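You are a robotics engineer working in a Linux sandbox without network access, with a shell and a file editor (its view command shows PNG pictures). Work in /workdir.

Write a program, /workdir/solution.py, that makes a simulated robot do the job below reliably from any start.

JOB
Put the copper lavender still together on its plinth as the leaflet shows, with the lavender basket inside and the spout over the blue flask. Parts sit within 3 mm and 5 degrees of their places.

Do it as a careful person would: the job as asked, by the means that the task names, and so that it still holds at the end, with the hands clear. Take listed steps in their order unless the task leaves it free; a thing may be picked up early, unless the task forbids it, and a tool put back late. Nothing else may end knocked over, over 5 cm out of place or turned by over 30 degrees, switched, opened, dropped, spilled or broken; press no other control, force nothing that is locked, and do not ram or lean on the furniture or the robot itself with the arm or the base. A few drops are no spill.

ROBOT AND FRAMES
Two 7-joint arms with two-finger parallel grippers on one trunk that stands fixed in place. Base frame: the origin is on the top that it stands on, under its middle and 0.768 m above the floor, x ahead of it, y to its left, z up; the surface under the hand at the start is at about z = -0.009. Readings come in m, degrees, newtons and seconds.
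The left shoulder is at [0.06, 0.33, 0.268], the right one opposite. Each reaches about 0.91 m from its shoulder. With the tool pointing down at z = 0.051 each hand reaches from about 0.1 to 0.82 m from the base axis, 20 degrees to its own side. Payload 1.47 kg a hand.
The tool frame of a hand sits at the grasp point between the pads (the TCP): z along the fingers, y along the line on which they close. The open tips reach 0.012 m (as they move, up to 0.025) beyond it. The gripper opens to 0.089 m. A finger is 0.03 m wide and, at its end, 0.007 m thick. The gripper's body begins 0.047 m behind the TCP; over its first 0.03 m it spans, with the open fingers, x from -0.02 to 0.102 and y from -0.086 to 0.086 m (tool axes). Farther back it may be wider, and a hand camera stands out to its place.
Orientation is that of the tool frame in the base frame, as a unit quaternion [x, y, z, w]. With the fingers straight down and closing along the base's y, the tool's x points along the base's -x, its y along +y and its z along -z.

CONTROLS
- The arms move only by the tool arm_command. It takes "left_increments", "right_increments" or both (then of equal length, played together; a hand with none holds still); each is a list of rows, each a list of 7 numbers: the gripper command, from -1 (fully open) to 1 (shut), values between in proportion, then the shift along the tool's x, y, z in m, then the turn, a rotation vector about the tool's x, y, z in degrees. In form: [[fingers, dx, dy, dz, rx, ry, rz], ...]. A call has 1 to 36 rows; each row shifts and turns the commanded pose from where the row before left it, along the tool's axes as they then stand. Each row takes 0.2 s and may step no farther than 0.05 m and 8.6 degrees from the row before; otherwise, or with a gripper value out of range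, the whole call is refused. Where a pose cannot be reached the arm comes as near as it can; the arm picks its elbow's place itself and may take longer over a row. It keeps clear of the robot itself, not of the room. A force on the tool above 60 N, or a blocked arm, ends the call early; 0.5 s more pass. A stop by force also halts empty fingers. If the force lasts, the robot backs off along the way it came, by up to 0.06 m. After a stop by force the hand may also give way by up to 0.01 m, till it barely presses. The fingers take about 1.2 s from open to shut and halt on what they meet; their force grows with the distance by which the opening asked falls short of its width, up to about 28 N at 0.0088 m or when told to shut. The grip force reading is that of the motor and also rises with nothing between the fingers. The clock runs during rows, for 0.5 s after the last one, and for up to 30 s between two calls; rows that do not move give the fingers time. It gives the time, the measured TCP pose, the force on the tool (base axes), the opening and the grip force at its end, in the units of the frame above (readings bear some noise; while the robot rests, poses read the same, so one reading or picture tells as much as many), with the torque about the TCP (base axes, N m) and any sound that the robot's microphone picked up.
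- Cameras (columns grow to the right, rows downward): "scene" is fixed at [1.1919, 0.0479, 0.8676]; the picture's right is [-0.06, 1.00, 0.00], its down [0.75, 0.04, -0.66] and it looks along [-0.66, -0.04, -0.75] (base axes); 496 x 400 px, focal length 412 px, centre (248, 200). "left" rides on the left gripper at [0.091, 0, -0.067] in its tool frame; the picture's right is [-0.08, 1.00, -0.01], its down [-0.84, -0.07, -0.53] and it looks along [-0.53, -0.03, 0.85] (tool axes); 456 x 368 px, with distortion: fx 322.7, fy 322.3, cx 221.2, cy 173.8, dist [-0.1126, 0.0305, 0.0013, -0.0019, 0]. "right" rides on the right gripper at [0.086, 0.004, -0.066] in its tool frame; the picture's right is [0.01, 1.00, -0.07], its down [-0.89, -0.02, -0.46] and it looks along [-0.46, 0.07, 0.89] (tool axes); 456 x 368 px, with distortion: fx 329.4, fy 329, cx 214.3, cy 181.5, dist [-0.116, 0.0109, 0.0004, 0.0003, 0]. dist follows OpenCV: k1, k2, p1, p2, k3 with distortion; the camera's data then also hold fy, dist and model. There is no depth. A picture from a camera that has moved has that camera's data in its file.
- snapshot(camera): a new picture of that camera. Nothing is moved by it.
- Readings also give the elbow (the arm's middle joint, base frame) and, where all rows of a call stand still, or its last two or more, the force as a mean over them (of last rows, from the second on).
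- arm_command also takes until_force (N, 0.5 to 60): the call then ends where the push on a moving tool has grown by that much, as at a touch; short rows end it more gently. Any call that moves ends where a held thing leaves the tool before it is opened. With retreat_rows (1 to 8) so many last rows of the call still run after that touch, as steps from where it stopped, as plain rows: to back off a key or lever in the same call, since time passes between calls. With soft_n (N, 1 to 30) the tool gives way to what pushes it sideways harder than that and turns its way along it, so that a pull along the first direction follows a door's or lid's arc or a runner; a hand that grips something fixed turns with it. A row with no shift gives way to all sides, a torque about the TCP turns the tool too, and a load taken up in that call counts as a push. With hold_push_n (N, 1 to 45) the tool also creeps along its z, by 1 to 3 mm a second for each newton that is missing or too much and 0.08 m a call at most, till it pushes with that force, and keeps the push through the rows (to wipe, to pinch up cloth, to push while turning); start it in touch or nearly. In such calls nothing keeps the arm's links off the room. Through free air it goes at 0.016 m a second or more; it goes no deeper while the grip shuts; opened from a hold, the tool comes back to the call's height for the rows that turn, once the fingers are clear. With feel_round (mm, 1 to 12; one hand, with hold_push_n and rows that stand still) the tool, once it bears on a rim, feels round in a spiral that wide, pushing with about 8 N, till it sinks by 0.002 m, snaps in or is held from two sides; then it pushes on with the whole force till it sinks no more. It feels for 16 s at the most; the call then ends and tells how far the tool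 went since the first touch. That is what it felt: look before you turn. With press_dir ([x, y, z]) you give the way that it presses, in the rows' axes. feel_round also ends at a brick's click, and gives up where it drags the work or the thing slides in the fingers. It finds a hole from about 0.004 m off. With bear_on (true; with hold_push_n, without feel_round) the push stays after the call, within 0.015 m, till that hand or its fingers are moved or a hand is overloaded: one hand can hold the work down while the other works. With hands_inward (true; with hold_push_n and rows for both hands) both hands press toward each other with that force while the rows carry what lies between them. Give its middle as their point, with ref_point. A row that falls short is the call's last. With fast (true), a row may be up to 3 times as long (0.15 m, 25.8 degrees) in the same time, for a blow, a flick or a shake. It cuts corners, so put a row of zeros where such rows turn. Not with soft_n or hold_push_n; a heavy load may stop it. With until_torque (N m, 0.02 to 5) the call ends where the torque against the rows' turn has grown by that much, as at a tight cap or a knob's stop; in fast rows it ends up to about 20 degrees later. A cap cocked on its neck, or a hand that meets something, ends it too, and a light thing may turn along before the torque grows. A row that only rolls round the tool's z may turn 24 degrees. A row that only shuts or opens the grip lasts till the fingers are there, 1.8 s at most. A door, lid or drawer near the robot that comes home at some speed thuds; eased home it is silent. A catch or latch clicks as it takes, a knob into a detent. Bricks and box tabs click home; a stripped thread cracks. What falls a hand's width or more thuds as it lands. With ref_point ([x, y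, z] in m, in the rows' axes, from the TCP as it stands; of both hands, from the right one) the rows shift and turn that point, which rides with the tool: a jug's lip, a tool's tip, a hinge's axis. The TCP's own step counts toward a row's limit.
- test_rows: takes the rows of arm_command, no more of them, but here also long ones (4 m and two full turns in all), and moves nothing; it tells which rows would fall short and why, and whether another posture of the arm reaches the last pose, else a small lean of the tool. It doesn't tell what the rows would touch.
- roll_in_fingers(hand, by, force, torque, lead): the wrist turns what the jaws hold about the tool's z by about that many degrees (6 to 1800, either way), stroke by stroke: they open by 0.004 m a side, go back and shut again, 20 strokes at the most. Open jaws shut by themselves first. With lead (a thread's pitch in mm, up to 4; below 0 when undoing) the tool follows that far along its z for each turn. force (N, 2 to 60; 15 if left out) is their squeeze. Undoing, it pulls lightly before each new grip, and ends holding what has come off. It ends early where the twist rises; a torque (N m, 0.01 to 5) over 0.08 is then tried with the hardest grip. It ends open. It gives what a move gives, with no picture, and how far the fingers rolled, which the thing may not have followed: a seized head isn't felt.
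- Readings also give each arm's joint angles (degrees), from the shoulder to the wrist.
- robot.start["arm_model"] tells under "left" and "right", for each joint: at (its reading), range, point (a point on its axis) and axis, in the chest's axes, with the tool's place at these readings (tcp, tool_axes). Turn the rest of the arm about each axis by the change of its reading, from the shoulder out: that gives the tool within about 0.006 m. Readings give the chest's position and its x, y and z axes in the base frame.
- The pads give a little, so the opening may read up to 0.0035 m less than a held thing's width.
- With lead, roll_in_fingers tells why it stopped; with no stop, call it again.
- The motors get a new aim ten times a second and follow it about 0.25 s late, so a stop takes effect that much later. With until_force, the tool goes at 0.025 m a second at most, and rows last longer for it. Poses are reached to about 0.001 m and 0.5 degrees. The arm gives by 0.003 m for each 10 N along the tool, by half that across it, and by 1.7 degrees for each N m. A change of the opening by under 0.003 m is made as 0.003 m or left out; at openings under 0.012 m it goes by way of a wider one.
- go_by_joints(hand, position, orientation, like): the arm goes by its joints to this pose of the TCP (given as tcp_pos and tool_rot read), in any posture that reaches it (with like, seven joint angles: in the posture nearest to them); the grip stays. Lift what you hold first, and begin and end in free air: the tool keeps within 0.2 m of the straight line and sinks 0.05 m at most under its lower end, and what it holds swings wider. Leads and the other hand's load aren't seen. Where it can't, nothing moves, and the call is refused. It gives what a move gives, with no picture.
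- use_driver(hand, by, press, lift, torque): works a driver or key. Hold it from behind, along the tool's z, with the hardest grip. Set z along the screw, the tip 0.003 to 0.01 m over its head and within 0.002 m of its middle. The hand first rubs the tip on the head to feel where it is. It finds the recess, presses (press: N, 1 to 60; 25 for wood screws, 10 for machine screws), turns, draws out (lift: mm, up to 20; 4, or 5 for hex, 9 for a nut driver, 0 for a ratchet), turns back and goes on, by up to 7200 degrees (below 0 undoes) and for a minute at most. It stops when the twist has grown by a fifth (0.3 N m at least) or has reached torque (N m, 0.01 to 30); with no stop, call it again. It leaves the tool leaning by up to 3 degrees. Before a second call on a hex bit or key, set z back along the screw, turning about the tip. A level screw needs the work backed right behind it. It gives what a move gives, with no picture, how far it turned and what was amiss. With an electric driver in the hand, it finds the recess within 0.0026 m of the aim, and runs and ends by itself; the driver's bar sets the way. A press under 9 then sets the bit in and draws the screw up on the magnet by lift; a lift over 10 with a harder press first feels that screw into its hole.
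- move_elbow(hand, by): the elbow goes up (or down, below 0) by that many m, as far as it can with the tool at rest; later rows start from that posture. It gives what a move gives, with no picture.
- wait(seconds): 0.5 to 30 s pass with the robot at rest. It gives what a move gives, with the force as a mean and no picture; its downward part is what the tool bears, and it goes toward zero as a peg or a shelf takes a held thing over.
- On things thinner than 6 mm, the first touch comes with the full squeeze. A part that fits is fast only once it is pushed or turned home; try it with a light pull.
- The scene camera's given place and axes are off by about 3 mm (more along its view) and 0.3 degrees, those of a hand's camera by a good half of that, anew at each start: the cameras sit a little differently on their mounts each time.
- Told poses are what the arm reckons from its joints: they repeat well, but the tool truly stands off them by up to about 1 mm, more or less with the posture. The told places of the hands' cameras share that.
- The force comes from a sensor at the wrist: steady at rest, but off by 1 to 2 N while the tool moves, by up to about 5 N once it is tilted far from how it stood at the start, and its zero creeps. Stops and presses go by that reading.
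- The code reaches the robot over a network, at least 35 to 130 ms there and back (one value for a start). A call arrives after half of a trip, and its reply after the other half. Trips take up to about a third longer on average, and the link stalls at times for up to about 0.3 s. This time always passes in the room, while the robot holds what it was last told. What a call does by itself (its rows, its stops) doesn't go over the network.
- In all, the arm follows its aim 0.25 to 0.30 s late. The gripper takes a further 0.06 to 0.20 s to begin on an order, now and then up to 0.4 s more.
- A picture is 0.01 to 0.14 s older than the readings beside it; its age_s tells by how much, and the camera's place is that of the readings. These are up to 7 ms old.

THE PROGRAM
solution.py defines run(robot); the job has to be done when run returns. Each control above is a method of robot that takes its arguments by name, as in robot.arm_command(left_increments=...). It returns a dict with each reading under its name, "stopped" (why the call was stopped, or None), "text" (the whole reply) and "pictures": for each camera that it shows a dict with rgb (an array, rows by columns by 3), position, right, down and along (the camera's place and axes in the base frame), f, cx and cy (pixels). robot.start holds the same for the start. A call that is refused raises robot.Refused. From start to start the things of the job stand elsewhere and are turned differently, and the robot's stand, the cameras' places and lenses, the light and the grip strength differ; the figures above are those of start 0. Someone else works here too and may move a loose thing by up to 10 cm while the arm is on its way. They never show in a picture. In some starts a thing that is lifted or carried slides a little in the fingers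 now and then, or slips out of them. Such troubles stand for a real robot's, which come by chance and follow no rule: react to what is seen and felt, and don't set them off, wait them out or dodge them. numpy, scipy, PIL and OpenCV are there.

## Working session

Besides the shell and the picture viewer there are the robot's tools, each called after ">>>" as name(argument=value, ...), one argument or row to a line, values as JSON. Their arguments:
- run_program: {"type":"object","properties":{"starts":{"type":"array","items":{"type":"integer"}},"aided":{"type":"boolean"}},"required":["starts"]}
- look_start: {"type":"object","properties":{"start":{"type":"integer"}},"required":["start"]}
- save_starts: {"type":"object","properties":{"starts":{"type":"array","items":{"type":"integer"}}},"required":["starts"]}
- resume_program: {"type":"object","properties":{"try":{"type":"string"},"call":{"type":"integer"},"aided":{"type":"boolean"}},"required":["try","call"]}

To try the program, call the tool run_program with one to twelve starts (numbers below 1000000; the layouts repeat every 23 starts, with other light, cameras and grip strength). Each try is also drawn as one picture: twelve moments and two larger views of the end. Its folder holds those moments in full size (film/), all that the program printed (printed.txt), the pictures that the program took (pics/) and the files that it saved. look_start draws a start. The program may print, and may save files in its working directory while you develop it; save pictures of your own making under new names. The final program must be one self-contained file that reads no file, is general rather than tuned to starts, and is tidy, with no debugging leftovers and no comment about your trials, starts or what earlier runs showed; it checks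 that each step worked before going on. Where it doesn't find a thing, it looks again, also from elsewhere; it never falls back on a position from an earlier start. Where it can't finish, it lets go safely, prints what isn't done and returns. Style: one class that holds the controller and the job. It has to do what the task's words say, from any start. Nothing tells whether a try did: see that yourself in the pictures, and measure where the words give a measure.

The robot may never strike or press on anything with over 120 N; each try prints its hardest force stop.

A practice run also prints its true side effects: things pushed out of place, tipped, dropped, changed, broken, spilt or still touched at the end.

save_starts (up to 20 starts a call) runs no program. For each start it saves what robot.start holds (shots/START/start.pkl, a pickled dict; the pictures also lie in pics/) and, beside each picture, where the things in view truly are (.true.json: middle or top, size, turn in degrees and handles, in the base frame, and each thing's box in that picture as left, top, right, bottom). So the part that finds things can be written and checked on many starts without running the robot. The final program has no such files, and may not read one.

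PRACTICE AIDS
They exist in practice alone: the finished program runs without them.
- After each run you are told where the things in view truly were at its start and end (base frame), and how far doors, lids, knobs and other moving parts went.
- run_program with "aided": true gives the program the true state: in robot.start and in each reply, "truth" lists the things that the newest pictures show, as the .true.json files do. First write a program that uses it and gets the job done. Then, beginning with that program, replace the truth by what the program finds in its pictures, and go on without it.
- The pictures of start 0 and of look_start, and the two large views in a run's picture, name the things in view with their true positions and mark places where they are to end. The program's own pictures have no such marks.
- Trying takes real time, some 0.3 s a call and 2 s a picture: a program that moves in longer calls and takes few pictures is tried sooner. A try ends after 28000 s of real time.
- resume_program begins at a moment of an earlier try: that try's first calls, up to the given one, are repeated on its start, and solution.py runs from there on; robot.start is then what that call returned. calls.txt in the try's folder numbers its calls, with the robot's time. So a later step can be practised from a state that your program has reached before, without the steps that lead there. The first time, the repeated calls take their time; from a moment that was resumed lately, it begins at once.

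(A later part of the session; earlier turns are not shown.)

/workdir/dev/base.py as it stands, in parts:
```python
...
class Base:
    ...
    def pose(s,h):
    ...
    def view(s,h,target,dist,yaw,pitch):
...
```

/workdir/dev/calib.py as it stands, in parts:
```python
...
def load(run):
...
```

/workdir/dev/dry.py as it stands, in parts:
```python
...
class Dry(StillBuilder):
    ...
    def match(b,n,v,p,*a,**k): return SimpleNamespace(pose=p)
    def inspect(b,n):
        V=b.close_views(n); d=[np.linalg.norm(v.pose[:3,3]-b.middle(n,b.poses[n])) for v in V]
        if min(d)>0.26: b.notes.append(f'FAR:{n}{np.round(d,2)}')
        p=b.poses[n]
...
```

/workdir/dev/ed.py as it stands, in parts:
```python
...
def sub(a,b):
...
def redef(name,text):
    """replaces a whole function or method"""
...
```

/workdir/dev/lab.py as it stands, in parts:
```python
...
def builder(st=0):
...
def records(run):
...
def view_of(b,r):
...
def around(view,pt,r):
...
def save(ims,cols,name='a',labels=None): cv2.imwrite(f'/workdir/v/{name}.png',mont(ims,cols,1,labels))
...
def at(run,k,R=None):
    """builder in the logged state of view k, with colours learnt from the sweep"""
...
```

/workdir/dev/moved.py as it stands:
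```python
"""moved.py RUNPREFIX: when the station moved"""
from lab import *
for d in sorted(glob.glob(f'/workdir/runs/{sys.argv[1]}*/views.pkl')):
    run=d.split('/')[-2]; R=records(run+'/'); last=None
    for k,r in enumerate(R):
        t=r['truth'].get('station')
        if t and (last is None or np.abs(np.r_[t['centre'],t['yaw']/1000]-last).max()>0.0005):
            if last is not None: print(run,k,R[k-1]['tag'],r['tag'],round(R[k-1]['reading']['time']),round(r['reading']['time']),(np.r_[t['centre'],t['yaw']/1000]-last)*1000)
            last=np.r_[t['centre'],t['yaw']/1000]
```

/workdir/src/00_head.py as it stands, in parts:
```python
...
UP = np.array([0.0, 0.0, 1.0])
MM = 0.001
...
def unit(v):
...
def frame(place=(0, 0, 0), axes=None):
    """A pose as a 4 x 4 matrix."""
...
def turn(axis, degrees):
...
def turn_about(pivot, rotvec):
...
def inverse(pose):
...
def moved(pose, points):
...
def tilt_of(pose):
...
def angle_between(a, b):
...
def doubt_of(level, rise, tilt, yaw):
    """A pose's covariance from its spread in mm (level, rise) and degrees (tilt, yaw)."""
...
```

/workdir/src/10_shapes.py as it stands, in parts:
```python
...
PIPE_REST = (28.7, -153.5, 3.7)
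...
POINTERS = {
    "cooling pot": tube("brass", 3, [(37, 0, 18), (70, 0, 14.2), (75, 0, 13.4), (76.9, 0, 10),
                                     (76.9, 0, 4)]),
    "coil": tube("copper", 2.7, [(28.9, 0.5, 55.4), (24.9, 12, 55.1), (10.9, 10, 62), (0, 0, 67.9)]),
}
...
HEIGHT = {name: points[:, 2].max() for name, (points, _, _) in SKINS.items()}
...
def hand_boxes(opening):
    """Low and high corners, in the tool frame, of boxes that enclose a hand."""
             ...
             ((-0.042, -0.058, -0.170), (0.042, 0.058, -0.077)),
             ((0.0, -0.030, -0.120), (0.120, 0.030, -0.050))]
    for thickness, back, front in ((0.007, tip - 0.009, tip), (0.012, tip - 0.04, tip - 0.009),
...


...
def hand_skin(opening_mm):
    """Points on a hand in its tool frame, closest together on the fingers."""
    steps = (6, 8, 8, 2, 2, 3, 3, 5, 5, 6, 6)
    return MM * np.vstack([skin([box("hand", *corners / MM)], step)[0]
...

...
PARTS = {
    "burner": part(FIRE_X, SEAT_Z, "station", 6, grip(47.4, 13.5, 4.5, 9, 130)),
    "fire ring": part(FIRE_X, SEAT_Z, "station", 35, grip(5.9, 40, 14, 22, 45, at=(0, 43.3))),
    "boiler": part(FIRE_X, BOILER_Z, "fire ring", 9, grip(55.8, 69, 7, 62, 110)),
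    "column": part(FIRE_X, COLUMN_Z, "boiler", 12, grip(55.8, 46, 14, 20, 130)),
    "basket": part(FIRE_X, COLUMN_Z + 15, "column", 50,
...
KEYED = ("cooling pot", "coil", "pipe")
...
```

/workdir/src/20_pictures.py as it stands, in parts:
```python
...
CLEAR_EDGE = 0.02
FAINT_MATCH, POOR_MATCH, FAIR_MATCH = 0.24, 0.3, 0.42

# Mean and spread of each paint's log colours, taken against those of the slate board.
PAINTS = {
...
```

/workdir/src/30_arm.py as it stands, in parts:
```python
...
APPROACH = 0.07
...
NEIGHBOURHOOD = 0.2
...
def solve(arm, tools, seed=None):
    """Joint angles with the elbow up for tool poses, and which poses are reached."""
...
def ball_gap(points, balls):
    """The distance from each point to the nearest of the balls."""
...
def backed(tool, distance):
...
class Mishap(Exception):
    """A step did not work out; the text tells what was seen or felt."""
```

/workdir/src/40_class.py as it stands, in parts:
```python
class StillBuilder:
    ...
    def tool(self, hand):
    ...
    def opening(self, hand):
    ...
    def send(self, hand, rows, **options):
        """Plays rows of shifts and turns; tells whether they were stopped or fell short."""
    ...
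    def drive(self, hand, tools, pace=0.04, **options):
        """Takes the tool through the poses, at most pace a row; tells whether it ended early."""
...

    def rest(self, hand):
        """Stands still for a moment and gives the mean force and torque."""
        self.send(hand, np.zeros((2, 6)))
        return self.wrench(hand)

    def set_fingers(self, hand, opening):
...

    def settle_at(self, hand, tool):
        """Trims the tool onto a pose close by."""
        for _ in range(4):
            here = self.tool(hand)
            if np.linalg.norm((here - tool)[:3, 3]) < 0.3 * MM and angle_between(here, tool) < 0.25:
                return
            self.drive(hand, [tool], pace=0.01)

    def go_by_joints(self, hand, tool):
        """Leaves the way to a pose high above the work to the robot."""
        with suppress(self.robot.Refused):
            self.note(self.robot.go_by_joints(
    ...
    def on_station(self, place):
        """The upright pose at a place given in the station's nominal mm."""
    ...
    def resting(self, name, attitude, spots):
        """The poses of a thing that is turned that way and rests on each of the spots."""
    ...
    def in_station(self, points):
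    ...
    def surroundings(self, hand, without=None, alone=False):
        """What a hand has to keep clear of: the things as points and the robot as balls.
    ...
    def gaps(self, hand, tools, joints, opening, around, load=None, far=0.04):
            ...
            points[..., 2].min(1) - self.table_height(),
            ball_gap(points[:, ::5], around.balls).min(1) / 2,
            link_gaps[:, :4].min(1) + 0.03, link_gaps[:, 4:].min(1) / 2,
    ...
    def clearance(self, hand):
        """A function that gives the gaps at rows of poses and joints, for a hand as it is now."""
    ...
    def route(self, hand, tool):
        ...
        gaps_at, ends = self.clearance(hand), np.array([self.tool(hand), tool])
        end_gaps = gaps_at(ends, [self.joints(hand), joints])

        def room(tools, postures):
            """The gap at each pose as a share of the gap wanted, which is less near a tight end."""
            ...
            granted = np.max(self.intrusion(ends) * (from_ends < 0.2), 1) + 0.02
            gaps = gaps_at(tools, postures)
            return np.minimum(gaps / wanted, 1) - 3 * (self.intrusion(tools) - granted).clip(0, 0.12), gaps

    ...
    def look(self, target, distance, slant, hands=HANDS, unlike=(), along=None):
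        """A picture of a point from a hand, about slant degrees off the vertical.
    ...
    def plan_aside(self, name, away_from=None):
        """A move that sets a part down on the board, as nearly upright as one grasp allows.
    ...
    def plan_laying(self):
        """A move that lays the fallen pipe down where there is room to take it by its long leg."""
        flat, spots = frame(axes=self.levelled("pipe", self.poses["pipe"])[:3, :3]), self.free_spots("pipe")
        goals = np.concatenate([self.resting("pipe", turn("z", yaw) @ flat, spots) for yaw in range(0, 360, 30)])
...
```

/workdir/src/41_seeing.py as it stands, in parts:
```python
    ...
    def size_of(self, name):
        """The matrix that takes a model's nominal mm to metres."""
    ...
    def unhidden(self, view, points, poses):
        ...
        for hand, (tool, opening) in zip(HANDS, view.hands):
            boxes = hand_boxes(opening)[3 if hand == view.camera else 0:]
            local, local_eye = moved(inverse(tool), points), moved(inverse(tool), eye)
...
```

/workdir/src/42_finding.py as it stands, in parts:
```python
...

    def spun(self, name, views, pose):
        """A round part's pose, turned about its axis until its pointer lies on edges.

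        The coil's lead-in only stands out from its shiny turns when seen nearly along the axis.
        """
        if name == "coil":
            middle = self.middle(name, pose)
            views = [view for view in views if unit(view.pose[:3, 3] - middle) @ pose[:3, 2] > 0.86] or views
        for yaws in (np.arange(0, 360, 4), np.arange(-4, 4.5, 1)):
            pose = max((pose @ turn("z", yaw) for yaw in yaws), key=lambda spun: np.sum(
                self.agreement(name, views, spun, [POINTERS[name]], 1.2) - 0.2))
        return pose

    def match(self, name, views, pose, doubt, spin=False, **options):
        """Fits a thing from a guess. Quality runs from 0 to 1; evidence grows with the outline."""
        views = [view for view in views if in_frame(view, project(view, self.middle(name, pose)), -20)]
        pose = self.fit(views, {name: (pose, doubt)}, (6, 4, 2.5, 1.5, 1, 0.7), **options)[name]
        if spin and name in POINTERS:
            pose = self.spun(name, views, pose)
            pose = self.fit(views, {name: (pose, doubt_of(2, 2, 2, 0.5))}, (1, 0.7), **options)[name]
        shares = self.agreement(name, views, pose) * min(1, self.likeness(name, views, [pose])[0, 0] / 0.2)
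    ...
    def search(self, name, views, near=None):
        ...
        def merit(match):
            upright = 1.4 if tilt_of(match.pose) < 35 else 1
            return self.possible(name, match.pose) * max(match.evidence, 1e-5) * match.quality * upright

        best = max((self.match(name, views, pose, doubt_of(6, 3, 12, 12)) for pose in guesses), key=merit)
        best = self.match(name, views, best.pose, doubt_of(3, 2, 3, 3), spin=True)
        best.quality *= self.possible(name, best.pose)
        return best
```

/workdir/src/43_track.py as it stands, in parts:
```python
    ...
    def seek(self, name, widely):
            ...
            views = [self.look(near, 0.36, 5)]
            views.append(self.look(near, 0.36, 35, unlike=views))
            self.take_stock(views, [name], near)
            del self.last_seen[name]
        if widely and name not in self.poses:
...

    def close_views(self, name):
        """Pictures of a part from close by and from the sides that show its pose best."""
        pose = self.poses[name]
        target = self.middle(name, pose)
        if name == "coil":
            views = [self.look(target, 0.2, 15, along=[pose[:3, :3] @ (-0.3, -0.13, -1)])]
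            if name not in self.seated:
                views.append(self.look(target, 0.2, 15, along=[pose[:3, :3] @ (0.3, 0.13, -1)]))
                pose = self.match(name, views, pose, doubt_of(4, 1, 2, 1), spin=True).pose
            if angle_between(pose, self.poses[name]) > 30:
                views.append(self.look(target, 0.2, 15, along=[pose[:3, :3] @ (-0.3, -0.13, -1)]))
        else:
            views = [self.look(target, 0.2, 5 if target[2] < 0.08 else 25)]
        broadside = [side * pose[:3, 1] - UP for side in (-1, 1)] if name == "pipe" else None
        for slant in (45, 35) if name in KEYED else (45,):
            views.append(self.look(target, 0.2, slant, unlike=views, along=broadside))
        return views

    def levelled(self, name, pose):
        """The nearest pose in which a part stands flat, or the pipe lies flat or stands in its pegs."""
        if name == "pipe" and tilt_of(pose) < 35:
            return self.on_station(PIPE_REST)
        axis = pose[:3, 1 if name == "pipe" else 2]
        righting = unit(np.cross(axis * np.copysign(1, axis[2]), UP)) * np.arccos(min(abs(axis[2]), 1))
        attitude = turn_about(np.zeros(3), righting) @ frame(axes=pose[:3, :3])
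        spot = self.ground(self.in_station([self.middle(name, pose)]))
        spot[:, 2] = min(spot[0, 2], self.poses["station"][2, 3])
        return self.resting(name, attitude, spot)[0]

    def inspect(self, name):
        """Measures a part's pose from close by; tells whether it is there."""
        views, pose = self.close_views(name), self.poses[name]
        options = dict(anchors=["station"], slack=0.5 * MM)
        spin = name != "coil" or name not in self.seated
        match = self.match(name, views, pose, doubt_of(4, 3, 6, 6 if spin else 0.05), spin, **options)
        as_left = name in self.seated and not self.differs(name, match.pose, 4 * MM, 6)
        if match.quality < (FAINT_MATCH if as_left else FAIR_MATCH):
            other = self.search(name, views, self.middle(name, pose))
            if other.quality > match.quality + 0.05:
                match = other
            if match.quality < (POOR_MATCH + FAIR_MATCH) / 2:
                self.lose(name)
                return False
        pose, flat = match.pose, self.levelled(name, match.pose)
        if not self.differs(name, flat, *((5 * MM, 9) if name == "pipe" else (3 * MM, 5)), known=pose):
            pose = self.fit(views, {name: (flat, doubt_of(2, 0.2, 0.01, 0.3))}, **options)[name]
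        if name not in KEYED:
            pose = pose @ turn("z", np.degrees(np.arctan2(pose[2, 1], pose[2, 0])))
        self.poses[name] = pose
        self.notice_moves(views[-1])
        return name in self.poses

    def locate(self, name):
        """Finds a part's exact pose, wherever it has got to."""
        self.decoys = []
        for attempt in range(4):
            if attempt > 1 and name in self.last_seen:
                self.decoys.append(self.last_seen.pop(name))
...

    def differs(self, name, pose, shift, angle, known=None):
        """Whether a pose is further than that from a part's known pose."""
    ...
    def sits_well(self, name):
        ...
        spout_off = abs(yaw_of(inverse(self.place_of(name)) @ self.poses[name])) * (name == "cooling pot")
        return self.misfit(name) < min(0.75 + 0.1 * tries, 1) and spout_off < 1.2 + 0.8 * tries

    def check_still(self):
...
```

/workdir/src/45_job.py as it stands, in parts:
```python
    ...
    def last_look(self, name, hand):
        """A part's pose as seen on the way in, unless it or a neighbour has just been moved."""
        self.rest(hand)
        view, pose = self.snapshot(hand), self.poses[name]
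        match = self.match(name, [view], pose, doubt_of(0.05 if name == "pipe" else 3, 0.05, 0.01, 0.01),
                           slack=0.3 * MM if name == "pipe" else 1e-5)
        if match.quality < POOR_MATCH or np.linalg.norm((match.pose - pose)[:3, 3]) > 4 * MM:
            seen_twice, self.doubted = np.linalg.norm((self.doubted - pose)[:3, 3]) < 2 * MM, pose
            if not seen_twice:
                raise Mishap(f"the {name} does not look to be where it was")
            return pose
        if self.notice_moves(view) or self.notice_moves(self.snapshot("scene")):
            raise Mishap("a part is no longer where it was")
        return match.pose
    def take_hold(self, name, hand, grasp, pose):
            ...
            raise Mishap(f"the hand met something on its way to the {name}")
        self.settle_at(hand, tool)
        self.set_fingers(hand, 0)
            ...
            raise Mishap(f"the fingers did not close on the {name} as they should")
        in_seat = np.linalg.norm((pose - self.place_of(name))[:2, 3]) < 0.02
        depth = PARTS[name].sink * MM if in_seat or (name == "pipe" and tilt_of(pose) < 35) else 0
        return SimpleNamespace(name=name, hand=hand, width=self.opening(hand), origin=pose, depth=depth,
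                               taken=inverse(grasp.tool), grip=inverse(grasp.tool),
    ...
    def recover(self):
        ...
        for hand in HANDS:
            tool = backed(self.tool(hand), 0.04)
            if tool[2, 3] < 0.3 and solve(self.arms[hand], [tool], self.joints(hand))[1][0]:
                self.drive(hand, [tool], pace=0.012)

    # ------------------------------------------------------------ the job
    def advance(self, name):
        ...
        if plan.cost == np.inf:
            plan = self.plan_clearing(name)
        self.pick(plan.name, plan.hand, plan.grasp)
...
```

```bash
cd /workdir/dev; cat > cy1.py <<'E'
from lab import *
out=[]
for run,e,st,recs,P in pickle.load(open('/tmp/coils.pkl','rb')):
    b=builder(0); vars(b).update(st); V=[view_of(b,r) for r in recs]
    P=b.match('coil',V,P,doubt_of(2,1,0.01,0.01),anchors=['station'],slack=0.5*MM).pose
    inpot=np.linalg.norm((P-b.place_of('coil'))[:3,3])<0.02
    rows=[]
    for v in V:
        d=unit(v.pose[:3,3]-b.middle('coil',P))@P[:3,:3]
        A=[b.agreement('coil',[v],P@turn('z',y),[POINTERS['coil']],1.2)[1:] for y in range(0,360,4)]
        rows.append((d,np.array([a.sum() for a in A]),np.array([len(a) for a in A])))
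    out.append((run,e,inpot,rows))
pickle.dump(out,open('/tmp/cy1.pkl','wb'))
E
OMP_NUM_THREADS=1 python3 cy1.py; cat > cy2.py <<'E'
import pickle,numpy as np,sys
np.set_printoptions(precision=1,suppress=True,linewidth=200)
D=pickle.load(open('/tmp/cy1.pkl','rb')); Y=(np.arange(0,360,4)+180)%360-180
for thr,cut in ((0.2,0.86),(0.3,0.86),(0.4,0.86),(0.2,0.0),(0.3,0.0),(0.3,0.75)):
    bad=[]; S=[]
    for run,e,inpot,rows in D:
        use=[r for r in rows if r[0][2]>cut] or rows
        s=sum(r[1]-thr*r[2] for r in use); k=s.argmax(); far=np.abs((Y-Y[k]+180)%360-180)>20
        S.append((inpot,Y[k],s[k],s[k]-s[far].max()))
        if abs(Y[k])>8: bad.append(f"{run[1:3]}_{run[9:]}:{e}{'P' if inpot else ''} {Y[k]} {s[k]:.1f}/{s[k]-s[far].max():.1f}")
    S=np.array(S); g=np.abs(S[:,1])<=8
    print(thr,cut,len(bad),bad)
    for p in (0,1): print('   good margins',p,np.sort(S[g&(S[:,0]==p),3]))
E
python3 cy2.py | cut -c1-420
```

```text
0.2 0.86 7 ['12_1:84 -64 5.0/0.3', '12_8:182P 88 6.2/1.6', '12_8:195P -156 2.0/1.5', '12_8:200P -116 4.3/0.7', '12_8:204P 92 0.2/0.2', '12_8:208P 160 3.4/0.7', '17_30:86 -52 8.3/0.9']
   good margins 0 [ 1.7  2.   5.3  5.6  7.5  8.   9.1  9.3  9.7 10.  10.5 10.8 11.1 11.7 11.9 12.3 12.8 13.5 13.7 13.8 13.8 14.3 14.3 14.5 14.6 14.7 18.  22.5 24.5 32.4 33.6 40.7 41.4]
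   good margins 1 [ 0.   0.   0.   1.1  1.7  2.6  3.1  3.4  4.4  4.6  5.2  5.3  5.4  5.5  5.5  5.5  5.6  5.8  5.8  5.9  6.   6.   6.   6.1  6.3  6.3  6.5  6.5  6.7  6.8  7.   7.   7.3  7.6  7.7  9.   9.8 10.6 10.7
 11.2 11.4 13.5 14.5]
0.3 0.86 5 ['12_8:195P -156 1.0/1.0', '12_8:200P -116 1.3/1.1', '12_8:208P 160 -0.5/0.7', '13_17:97P 156 2.1/0.2', '17_42:122P 136 3.5/0.4']
   good margins 0 [ 1.   3.4  3.8  5.1  7.2  7.5  7.7  7.9  9.5  9.9 10.1 11.2 11.8 12.2 12.2 12.5 12.9 13.8 14.3 14.5 14.6 14.8 15.7 15.8 15.8 16.5 16.8 17.2 17.2 19.4 26.6 28.8 31.8 35.8 36.5]
   good margins 1 [ 0.   0.   0.   0.   0.4  0.5  1.3  2.5  2.5  2.6  3.6  3.6  3.6  3.7  3.8  3.8  3.8  3.9  3.9  4.   4.1  4.2  4.2  4.2  4.2  5.1  5.1  5.1  5.2  5.3  5.4  5.4  5.6  6.   6.1  6.4  6.9  7.1  7.7
  8.5  9.6 11.  11.8]
0.4 0.86 12 ['12_8:182P -12 0.6/0.7', '12_8:192P 156 0.9/0.8', '12_8:195P -156 0.0/0.0', '12_8:200P 92 -0.7/0.0', '12_8:208P 160 -4.4/0.7', '13_17:97P 156 0.9/0.9', '13_2:92P 168 0.0/0.0', '13_3:103P 132 1.1/0.3', '14_27:103P 148 0.2/0.2', '14_57:98P 168 0.0/0.1', '15_7:125P 144 0.1/0.1', '17_42:122P 136 2.4/2.4']
   good margins 0 [ 1.4  4.6  5.3  6.1  6.3  6.7  6.8  7.8  8.1  8.8  9.9 10.9 11.9 12.4 13.5 13.6 13.9 13.9 14.7 14.7 15.2 15.2 15.7 15.8 16.2 16.7 16.8 17.3 18.1 18.2 25.2 27.5 29.5 30.2 31.6]
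   good margins 1 [0.  0.  0.  0.  0.4 0.4 0.5 0.8 0.8 0.9 1.  1.2 1.2 1.2 1.3 1.3 1.4 1.4 1.5 1.6 1.8 1.9 2.  2.  2.5 2.5 2.6 2.7 2.9 4.4 5.2 5.4 5.4 7.2 7.2 7.4]
0.2 0.0 8 ['12_8:182P 88 6.2/1.6', '12_8:195P -156 2.0/1.5', '12_8:200P -116 4.3/0.7', '12_8:204P 92 0.2/0.2', '12_8:208P 160 3.4/0.7', '17_30:86 -164 20.8/3.4', '17_33:92P -32 13.6/2.1', '17_35:92P -24 19.1/3.9']
   good margins 0 [ 4.4  5.4  7.2  7.5  7.6  8.   8.2  9.1  9.5  9.5  9.8 10.3 10.9 14.  15.2 15.3 15.5 16.2 18.9 19.  19.3 20.1 20.3 21.8 21.9 22.5 22.8 26.7 29.9 30.  30.1 32.2 41.  43.4]
   good margins 1 [ 0.   0.   0.   2.5  3.1  3.2  6.2  6.2  6.2  6.4  6.8  7.8  7.8  8.2  8.2  8.9  9.5  9.9 11.  11.1 11.5 11.5 11.6 11.9 12.1 12.2 12.3 12.9 13.1 13.4 13.5 13.8 14.6 16.3 16.6 16.8 16.9 17.  17.
 17.1 20.7]
0.3 0.0 5 ['12_8:195P -156 1.0/1.0', '12_8:200P -116 1.3/1.1', '12_8:208P 160 -0.5/0.7', '17_33:92P -32 2.2/2.3', '17_35:92P -24 7.8/3.8']
   good margins 0 [ 4.2  4.9  5.2  7.4  7.6  8.2  8.7  9.3 10.  10.4 10.8 10.9 12.4 13.7 14.1 14.1 14.1 14.9 16.2 16.3 18.2 18.7 19.6 19.7 20.1 20.2 21.3 22.7 24.8 29.5 29.9 30.7 33.3 41.  44.6]
   good margins 1 [ 0.   0.   0.   0.   0.4  1.9  2.8  3.6  4.3  5.3  5.9  6.1  6.3  6.5  7.4  7.5  7.7  8.1  8.3  8.8  9.   9.7 10.  10.3 10.5 10.7 11.  11.3 11.8 11.8 12.4 12.5 12.8 13.  13.  13.1 14.4 14.4 16.
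 16.8 17.2 17.4 18.9]
0.3 0.75 5 ['12_8:195P -156 1.0/1.0', '12_8:200P -116 1.3/1.1', '12_8:208P 164 -0.3/0.2', '17_33:92P -32 1.3/2.2', '17_35:92P -24 0.9/1.2']
   good margins 0 [ 1.   3.4  3.8  5.1  7.2  7.5  7.7  7.9  9.5  9.9 10.1 11.2 12.2 12.2 12.5 12.9 13.8 13.8 14.3 14.5 14.6 14.8 15.7 15.8 15.8 16.5 16.8 17.2 17.2 19.4 28.8 31.8 35.3 35.8 36.5]
   good margins 1 [ 0.   0.   0.   0.   0.1  0.4  1.3  1.4  2.6  3.6  3.6  3.9  4.3  4.9  5.1  5.2  5.4  5.5  5.6  5.6  6.   6.3  6.4  6.7  6.9  7.1  7.3  7.9  8.2  8.5  9.   9.2  9.6 10.3 10.7 10.8 11.  11.  11.4
 11.4 11.8 11.8 12.6]
```

```bash
cd /workdir; grep "pick:column', 'lower" runs/017_start9/replies.txt | python3 -c "
import sys,re
for l in sys.stdin:
    h='left' if 'lower:left' in l else 'right'
    print(l[:4],h,re.search(h+r'_tcp_pos: \[.*?\]',l)[0],re.search(h+r'_contact_force: \[.*?\]',l)[0],re.search(h+r'_joint angles: \[.*?\]',l)[0],re.search('stopped=.{0,80}',l)[0][:60],[x[-150:] for x in l.split('\\\\n') if 'reach' in x])
"; cat > dev/t1.py <<'E'
from lab import *
R=records('017_start9/')
ims=[]
for k,r in enumerate(R):
    if r['tag']=='pick:column' and r['camera']!='scene':
        b,_=at('017_start9',k,R); h=r['camera']; T=backed(b.tool(h),-APPROACH); ar=b.surroundings(h,without='column')
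        pts=moved(T,hand_skin(74)); G=np.linalg.norm(pts[:,None]-ar.balls[:,:3],axis=2)-ar.balls[:,3]; i,j=np.unravel_index(G.argmin(),G.shape)
        print(k,h,T[:3,3],T[:3,2],T[:3,0],G.min()*1000,hand_skin(74)[i],ar.balls[j])
        ims.append(view_of(b,r).rgb[::-1,::-1,::-1].copy())
save(ims[:4],4)
E
cd dev; OMP_NUM_THREADS=1 python3 t1.py
```

```text
239  left left_tcp_pos: [0.1533, -0.2573, 0.0696] left_contact_force: [-0.5, -0.4, -0.3] left_joint angles: [56.1, 42.1, 15.5, 90.8, 33.6, 60.7, 59.5] stopped=None "time: 462.0\nleft_tcp_pos: [0.1533, -0.2573, 0 ["left hand out of reach, approached as far as the arm can: row 13 (row 13: the arm would meet the robot's body; short by 0.005 m and 0.0 degrees)"]
240  left left_tcp_pos: [0.1536, -0.2573, 0.0697] left_contact_force: [-0.2, -0.6, -0.2] left_joint angles: [56.1, 42.1, 15.5, 90.8, 33.6, 60.7, 59.5] stopped=None "time: 462.8\nleft_tcp_pos: [0.1536, -0.2573, 0 ["left hand out of reach, approached as far as the arm can: row 1 (row 1: the arm would meet the robot's body; short by 0.004 m and 0.0 degrees)"]
257  right right_tcp_pos: [0.1581, -0.2585, 0.0688] right_contact_force: [1.3, 0.2, 1.5] right_joint angles: [7.9, -3.3, 10.4, 158.2, 10.4, 74.5, 5.0] stopped=None "time: 505.9\nleft_tcp_pos: [0.32, 0.5197, 0.42 ["right hand out of reach, approached as far as the arm can: row 12 (row 12: the arm would meet the robot's body; short by 0.004 m and 0.0 degrees)"]
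258  right right_tcp_pos: [0.1582, -0.2585, 0.0688] right_contact_force: [1.2, 0.2, 1.5] right_joint angles: [7.9, -3.3, 10.4, 158.3, 10.4, 74.5, 5.0] stopped=None "time: 506.7\nleft_tcp_pos: [0.32, 0.5197, 0.42 ["right hand out of reach, approached as far as the arm can: row 1 (row 1: the arm would meet the robot's body; short by 0.005 m and 0.0 degrees)"]
273  left left_tcp_pos: [0.1556, -0.258, 0.0716] left_contact_force: [-0.3, -0.8, 0.0] left_joint angles: [-90.4, -47.4, 148.8, 84.9, 61.3, 80.5, 45.6] stopped=None "time: 538.4\nleft_tcp_pos: [0.1556, -0.258, 0. ["left hand out of reach, approached as far as the arm can: row 13 (row 13: the arm would meet the robot's body; short by 0.005 m and 0.0 degrees)"]
274  left left_tcp_pos: [0.1554, -0.2578, 0.0714] left_contact_force: [-0.7, -0.7, -0.1] left_joint angles: [-90.4, -47.4, 148.8, 85.0, 61.4, 80.5, 45.6] stopped=None "time: 539.3\nleft_tcp_pos: [0.1554, -0.2578, 0 ["left hand out of reach, approached as far as the arm can: row 1 (row 1: the arm would meet the robot's body; short by 0.004 m and 0.0 degrees)"]
292  right right_tcp_pos: [0.1585, -0.2591, 0.0689] right_contact_force: [1.1, 0.6, 1.3] right_joint angles: [6.0, -2.9, 11.3, 158.1, 10.8, 74.7, 5.0] stopped=None "time: 592.4\nleft_tcp_pos: [0.321, 0.5194, 0.4 ["right hand out of reach, approached as far as the arm can: row 12 (row 12: the arm would meet the robot's body; short by 0.005 m and 0.0 degrees)"]
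293  right right_tcp_pos: [0.1587, -0.259, 0.0689] right_contact_force: [1.3, 0.5, 1.4] right_joint angles: [5.9, -2.9, 11.3, 158.0, 10.8, 74.7, 5.0] stopped=None "time: 593.2\nleft_tcp_pos: [0.321, 0.5194, 0.4 ["right hand out of reach, approached as far as the arm can: row 1 (row 1: the arm would meet the robot's body; short by 0.005 m and 0.0 degrees)"]
308  left left_tcp_pos: [0.1594, -0.2589, 0.0763] left_contact_force: [-0.2, -0.4, -0.5] left_joint angles: [51.9, 46.6, 21.5, 83.4, 24.5, 67.1, 59.9] stopped=None "time: 627.7\nleft_tcp_pos: [0.1594, -0.2589, 0 ["left hand out of reach, approached as far as the arm can: row 12 (row 12: the arm would meet the robot's body; short by 0.005 m and 0.0 degrees)"]
309  left left_tcp_pos: [0.1592, -0.2589, 0.0762] left_contact_force: [-0.2, -0.4, -0.4] left_joint angles: [51.9, 46.6, 21.5, 83.5, 24.5, 67.0, 59.9] stopped=None "time: 628.5\nleft_tcp_pos: [0.1592, -0.2589, 0 ["left hand out of reach, approached as far as the arm can: row 1 (row 1: the arm would meet the robot's body; short by 0.004 m and 0.0 degrees)"]
323  left left_tcp_pos: [0.1591, -0.2597, 0.061] left_contact_force: [-0.2, -0.3, -0.8] left_joint angles: [45.0, 70.7, 28.3, 59.9, 33.5, 90.1, -126.3] stopped=None "time: 672.7\nleft_tcp_pos: [0.1591, -0.2597, 0 ["left hand out of reach, approached as far as the arm can: row 13 (row 13: the arm would meet the robot's body; short by 0.005 m and 0.0 degrees)"]
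324  left left_tcp_pos: [0.1591, -0.2596, 0.0609] left_contact_force: [-0.1, -0.3, -0.8] left_joint angles: [45.0, 70.7, 28.3, 59.9, 33.5, 90.1, -126.2] stopped=None "time: 673.6\nleft_tcp_pos: [0.1591, -0.2596, 0 ["left hand out of reach, approached as far as the arm can: row 1 (row 1: the arm would meet the robot's body; short by 0.004 m and 0.0 degrees)"]
340  right right_tcp_pos: [0.146, -0.2571, 0.0607] right_contact_force: [0.5, -1.0, 1.4] right_joint angles: [13.2, -14.6, 18.7, 165.9, 9.8, 68.1, 0.1] stopped=None "time: 714.6\nleft_tcp_pos: [0.3196, 0.5202, 0. []
371  right right_tcp_pos: [0.3128, 0.0226, 0.1882] right_contact_force: [-0.7, 0.1, 0.4] right_joint angles: [18.8, -5.7, 34.8, 129.2, 4.0, 54.8, 2.0] stopped=None "time: 758.7\nleft_tcp_pos: [0.3196, 0.5202, 0. []
53 left [ 0.15 -0.26  0.06] [-0.63 -0.12 -0.77] [ 0.75  0.15 -0.64] 8.096763178661176 [-0.02  0.04  0.02] [ 0.06 -0.33  0.04  0.07]
57 right [ 0.15 -0.26  0.06] [-0.76 -0.08 -0.64] [ 0.64  0.06 -0.76] 4.8563589626249986 [-0.02  0.04  0.02] [ 0.06 -0.33  0.08  0.07]
61 left [ 0.14 -0.26  0.06] [-0.64 -0.09 -0.76] [ 0.76  0.1  -0.65] 4.1739246071029745 [-0.02  0.04  0.02] [ 0.06 -0.33  0.04  0.07]
65 right [ 0.15 -0.26  0.06] [-0.76 -0.05 -0.64] [ 0.64  0.05 -0.77] 4.058965253652707 [-0.02  0.04  0.02] [ 0.06 -0.33  0.08  0.07]
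69 left [ 0.15 -0.26  0.06] [-0.64 -0.05 -0.77] [ 0.76  0.05 -0.64] 3.565957559431565 [-0.02  0.04  0.02] [ 0.06 -0.33  0.04  0.07]
73 left [ 0.15 -0.26  0.06] [-0.94 -0.02 -0.35] [-0.35 -0.01  0.94] 4.201039720992713 [ 0.02 -0.04  0.02] [ 0.06 -0.33  0.08  0.07]
77 right [ 0.15 -0.26  0.06] [-0.6  -0.25 -0.76] [ 0.71  0.29 -0.65] 15.96364180752252 [-0.02  0.04  0.02] [ 0.06 -0.33  0.04  0.07]
83 right [0.31 0.02 0.19] [ 0.01  0.   -1.  ] [0.65 0.76 0.01] 224.6948890166133 [ 0.02 -0.09 -0.08] [0.04 0.32 0.34 0.1 ]
```

```bash
cd /workdir
cp -r src /tmp/src_017; cd dev; cat > e1.py <<'E'
from ed import *
sub("""             ((0.0, -0.030, -0.120), (0.120, 0.030, -0.050))]""","""             ((-0.054, -0.020, -0.122), (-0.042, 0.020, -0.078)),
             ((0.0, -0.030, -0.120), (0.120, 0.030, -0.050))]""")
sub("steps = (6, 8, 8, 2, 2,","steps = (6, 8, 6, 8, 2, 2,")
sub("hand_boxes(opening)[3 if hand == view.camera else 0:]","hand_boxes(opening)[4 if hand == view.camera else 0:]")
sub("            ball_gap(points[:, ::5], around.balls).min(1) / 2,","            ball_gap(points[:, ::5], around.balls).min(1) / 2 - 4.5 * MM,")
redef("settle_at",'''
    def settle_at(self, hand, tool):
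        """Trims the tool onto a pose close by, unless it comes to bear on something."""
        force = self.force(hand)
        for _ in range(4):
            here = self.tool(hand)
            there = np.linalg.norm((here - tool)[:3, 3]) < 0.3 * MM and angle_between(here, tool) < 0.25
            if there or np.linalg.norm(self.force(hand) - force) > 3:
                return
            self.drive(hand, [tool], pace=0.01)
''')
redef("wrench",'''
    def force(self, hand):
        return np.array(self.reading[hand + "_contact_force"])
''')
redef("rest",'''
    def rest(self, hand):
        """Stands still for a moment, while the fingers get to their opening."""
        self.send(hand, np.zeros((2, 6)))
''')
sub("""        end_gaps = gaps_at(ends, [self.joints(hand), joints])
""","""        end_gaps = gaps_at(ends, [self.joints(hand), joints])
        pardon = max(2 * MM - end_gaps[0], 0)
""")
sub("""            gaps = gaps_at(tools, postures)
            return np""","""            gaps = gaps_at(tools, postures) + pardon * np.maximum(1 - from_ends[:, 0] / 0.1, 0)
            return np""")
sub("""            tool = backed(self.tool(hand), 0.04)
            if tool[2, 3] < 0.3 and solve(self.arms[hand], [tool], self.joints(hand))[1][0]:
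                self.drive(hand, [tool], pace=0.012)
""","""            if self.tool(hand)[2, 3] < 0.3:
                self.back_off(hand)
""")
sub("""        self.rest(hand)
        self.drive(hand, [backed(self.tool(hand), 0.05)], pace=0.012)
""","""        self.rest(hand)
        self.back_off(hand)

    def back_off(self, hand):
        \"\"\"Draws a hand back by a finger's length, or as far as it can without closing in on anything.\"\"\"
        tools = np.linspace(self.tool(hand), backed(self.tool(hand), 0.05), 6)
        joints, reached = solve(self.arms[hand], tools, self.joints(hand))
        gaps = self.clearance(hand)(tools, joints)
        free = reached & (gaps > np.minimum(np.maximum.accumulate(gaps) - 3 * MM, 2 * MM))
        self.drive(hand, tools[1:np.argmin([*free, False])][-1:], pace=0.012)
""")
# finding
redef("spun",'''
    def spun(self, name, views, pose):
        """A round part's pose, turned about its axis until its pointer lies on edges.

        It comes with its lead over every other turn. Pictures along the axis count the most.
        """
        sights = [unit(view.pose[:3, 3] - self.middle(name, pose)) for view in views]
        weights = np.where(np.reshape(sights, (-1, 3)) @ pose[:3, 2] > 0.86, 1, 0.6)

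        def score(yaw):
            return weights @ [np.sum(self.agreement(name, [view], pose @ turn("z", yaw), [POINTERS[name]], 1.2)
                                     - 0.3) for view in views]

        scores = np.array([score(yaw) for yaw in range(0, 360, 4)])
        yaw = max(4 * scores.argmax() + np.arange(-4, 5), key=score)
        return pose @ turn("z", yaw), scores.max() - np.roll(scores, -scores.argmax())[6:-5].max()
''')
sub("""            pose = self.spun(name, views, pose)
""","""            pose, _ = self.spun(name, views, pose)
""")
sub("""            upright = 1.4 if tilt_of(match.pose) < 35 else 1
""","""            upright = 1.4 if tilt_of(match.pose) < (8 if name == "pipe" else 35) else 1
""")
sub("""        best = max((self.match(name, views, pose, doubt_of(6, 3, 12, 12)) for pose in guesses), key=merit)
""","""        best = max((self.match(name, views, pose, doubt_of(6, 3, 12, 12)) for pose in guesses), key=merit)
        if name in PARTS:
            upended = best.pose @ frame(moved(self.size_of(name), UP * HEIGHT[name])) @ turn("x", 180)
            best = max(best, self.match(name, views, upended, doubt_of(6, 3, 12, 12)), key=merit)
""")
redef("close_views",'''
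    def close_views(self, name):
        """Pictures of a part from close by and from the sides that show its pose best."""
        views, pose = [], self.poses[name]
        target = self.middle(name, pose)
        for _ in range(5 if name == "coil" and tilt_of(pose) < 35 else 0):
            views.append(self.look(target, 0.2, 15, unlike=views, along=[pose[:3, :3] @ PAST_THE_CUP]))
            fitted = self.match(name, views, pose, doubt_of(4, 1, 2, 1)).pose
            spun, lead = self.spun(name, views, fitted)
            if lead > CLEAR_LEAD or (name in self.seated and angle_between(spun, self.poses[name]) < 10):
                break
            pose = spun
        views = views or [self.look(target, 0.2, 5 if target[2] < 0.08 else 25)]
        broadside = [side * pose[:3, 1] - UP for side in (-1, 1)] if name == "pipe" else None
        for slant in (45, 35) if name in KEYED else (45,):
            views.append(self.look(target, 0.2, slant, unlike=views, along=broadside))
        return views
''')
sub("""FAINT_MATCH, POOR_MATCH, FAIR_MATCH = 0.24, 0.3, 0.42
""","""FAINT_MATCH, POOR_MATCH, FAIR_MATCH = 0.24, 0.3, 0.42
CLEAR_LEAD = 6
""")
redef("levelled",'''
    def levelled(self, name, pose):
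        """The nearest pose in which a part stands flat, or the pipe lies flat or stands in its pegs."""
        if name == "pipe" and tilt_of(pose) < 35:
            return self.on_station(PIPE_REST)
        axis = pose[:3, 1 if name == "pipe" else 2]
        righting = unit(np.cross(axis * np.copysign(1, axis[2]), UP)) * np.arccos(min(abs(axis[2]), 1))
        attitude = turn_about(np.zeros(3), righting) @ frame(axes=pose[:3, :3])
        spot = self.ground(self.in_station([self.middle(name, pose)]))
        spot[:, 2] = (self.place_of(name)[2, 3] if self.in_seat(name, pose)
                      else min(spot[0, 2], self.poses["station"][2, 3]))
        return self.resting(name, attitude, spot)[0]
''')
redef("inspect",'''
    def inspect(self, name):
        """Measures a part's pose from close by; tells whether it is there."""
        views, pose = self.close_views(name), self.poses[name]
        options = dict(anchors=["station"], slack=0.5 * MM)
        spin = name != "coil" or name not in self.seated
        match = self.match(name, views, pose, doubt_of(4, 3, 6, 6 if spin else 0.05), spin, **options)
        as_left = name in self.seated and not self.differs(name, match.pose, 4 * MM, 6)
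        if match.quality < (FAINT_MATCH if as_left else FAIR_MATCH) or tilt_of(match.pose) > 8:
            other = self.search(name, views, self.middle(name, pose))
            if other.quality > match.quality + 0.05:
                match = other
            if match.quality < (POOR_MATCH + FAIR_MATCH) / 2:
                self.lose(name)
                return False
        pose, flat = match.pose, self.levelled(name, match.pose)
        if not self.differs(name, flat, *((5 * MM, 9) if name == "pipe" else (3 * MM, 5)), known=pose):
            doubt = doubt_of(2, 1 if self.in_seat(name, pose) else 0.2, 0.01, 0.3 if spin else 0.05)
            pose = self.fit(views, {name: (flat, doubt)}, **options)[name]
        if name not in KEYED:
            pose = pose @ turn("z", np.degrees(np.arctan2(pose[2, 1], pose[2, 0])))
        if not spin:
            spun, lead = self.spun(name, views, pose)
            pose = spun if lead > CLEAR_LEAD and angle_between(spun, pose) > 8 else pose
        self.poses[name] = pose
        self.notice_moves(views[-1])
        return name in self.poses
''')
sub("""    def differs(self, name,""","""    def in_seat(self, name, pose):
        return np.linalg.norm((pose - self.place_of(name))[:2, 3]) < 0.02

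    def differs(self, name,""")
sub("""        in_seat = np.linalg.norm((pose - self.place_of(name))[:2, 3]) < 0.02
        depth = PARTS[name].sink * MM if in_seat or (name == "pipe" and tilt_of(pose) < 35) else 0
""","""        sunk = self.in_seat(name, pose) or (name == "pipe" and tilt_of(pose) < 35)
        depth = PARTS[name].sink * MM * sunk
""")
sub("""        return self.misfit(name) < min(0.75 + 0.1 * tries, 1) and spout_off < 1.2 + 0.8 * tries
""","""        share = min((0.75 if name == "pipe" else 0.55) + 0.1 * tries, 1)
        return self.misfit(name) < share and spout_off < 1.2 + 0.8 * tries

    def track_station(self, views):
        \"\"\"Follows the board, with all that is on it, if pictures show that it has been pushed.\"\"\"
        known = self.poses["station"]
        pose = self.fit(views, {"station": (known, doubt_of(6, 0.01, 0.01, 1.5))}, (8, 5, 3, 2, 1, 0.7))["station"]
        before, after = (self.agreement("station", views, either).mean() for either in (known, pose))
        if after > before and (np.linalg.norm((pose - known)[:3, 3]) > 2 * MM or angle_between(pose, known) > 0.6):
            for name in set(self.poses) - {"leaflet"}:
                self.poses[name] = pose @ inverse(known) @ self.poses[name]
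""")
sub("""unlike=views))
        for name in reversed(PARTS):""","""unlike=views))
        self.track_station(views)
        for name in reversed(PARTS):""")
redef("plan_clearing",'''
    def neighbours(self, name):
        """The loose parts close to a part, nearest first."""
        distances = {other: np.linalg.norm((pose - self.poses[name])[:2, 3]) for other, pose in self.poses.items()
                     if other in PARTS and other not in (name, "pipe", *self.placed)}
        return [other for other in sorted(distances, key=distances.get) if distances[other] < NEIGHBOURHOOD]

    def plan_clearing(self, name):
        """A move that takes a loose neighbour away from a part that no hand can get at."""
        for other in self.neighbours(name):
            if other in self.poses and self.inspect(other):
                plan = self.plan_aside(other, away_from=name in self.poses and name)
                if plan.cost < np.inf:
                    return plan
        raise Mishap(f"no way was found to take hold of the {name}")
''')
E
python3 e1.py; sed -n 58,68p ../src/10_shapes.py; grep -n "wrench\|= self.rest\|(self.rest" ../src/*.py
```

```text
LEAFLET_LEAN = 31.0

# The spout and the coil's lead-in show which way these otherwise round parts are turned.
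POINTERS = {
    "cooling pot": tube("brass", 3, [(37, 0, 18), (70, 0, 14.2), (75, 0, 13.4), (76.9, 0, 10),
                                     (76.9, 0, 4)]),
    "coil": tube("copper", 2.7, [(28.9, 0.5, 55.4), (24.9, 12, 55.1), (10.9, 10, 62), (0, 0, 67.9)]),
}

SHAPES = {
    "station": [
../src/42_finding.py:89:            poses = self.resting(name, frame(axes=self.poses["station"][:3, :3]) @ attitude, spots)
```

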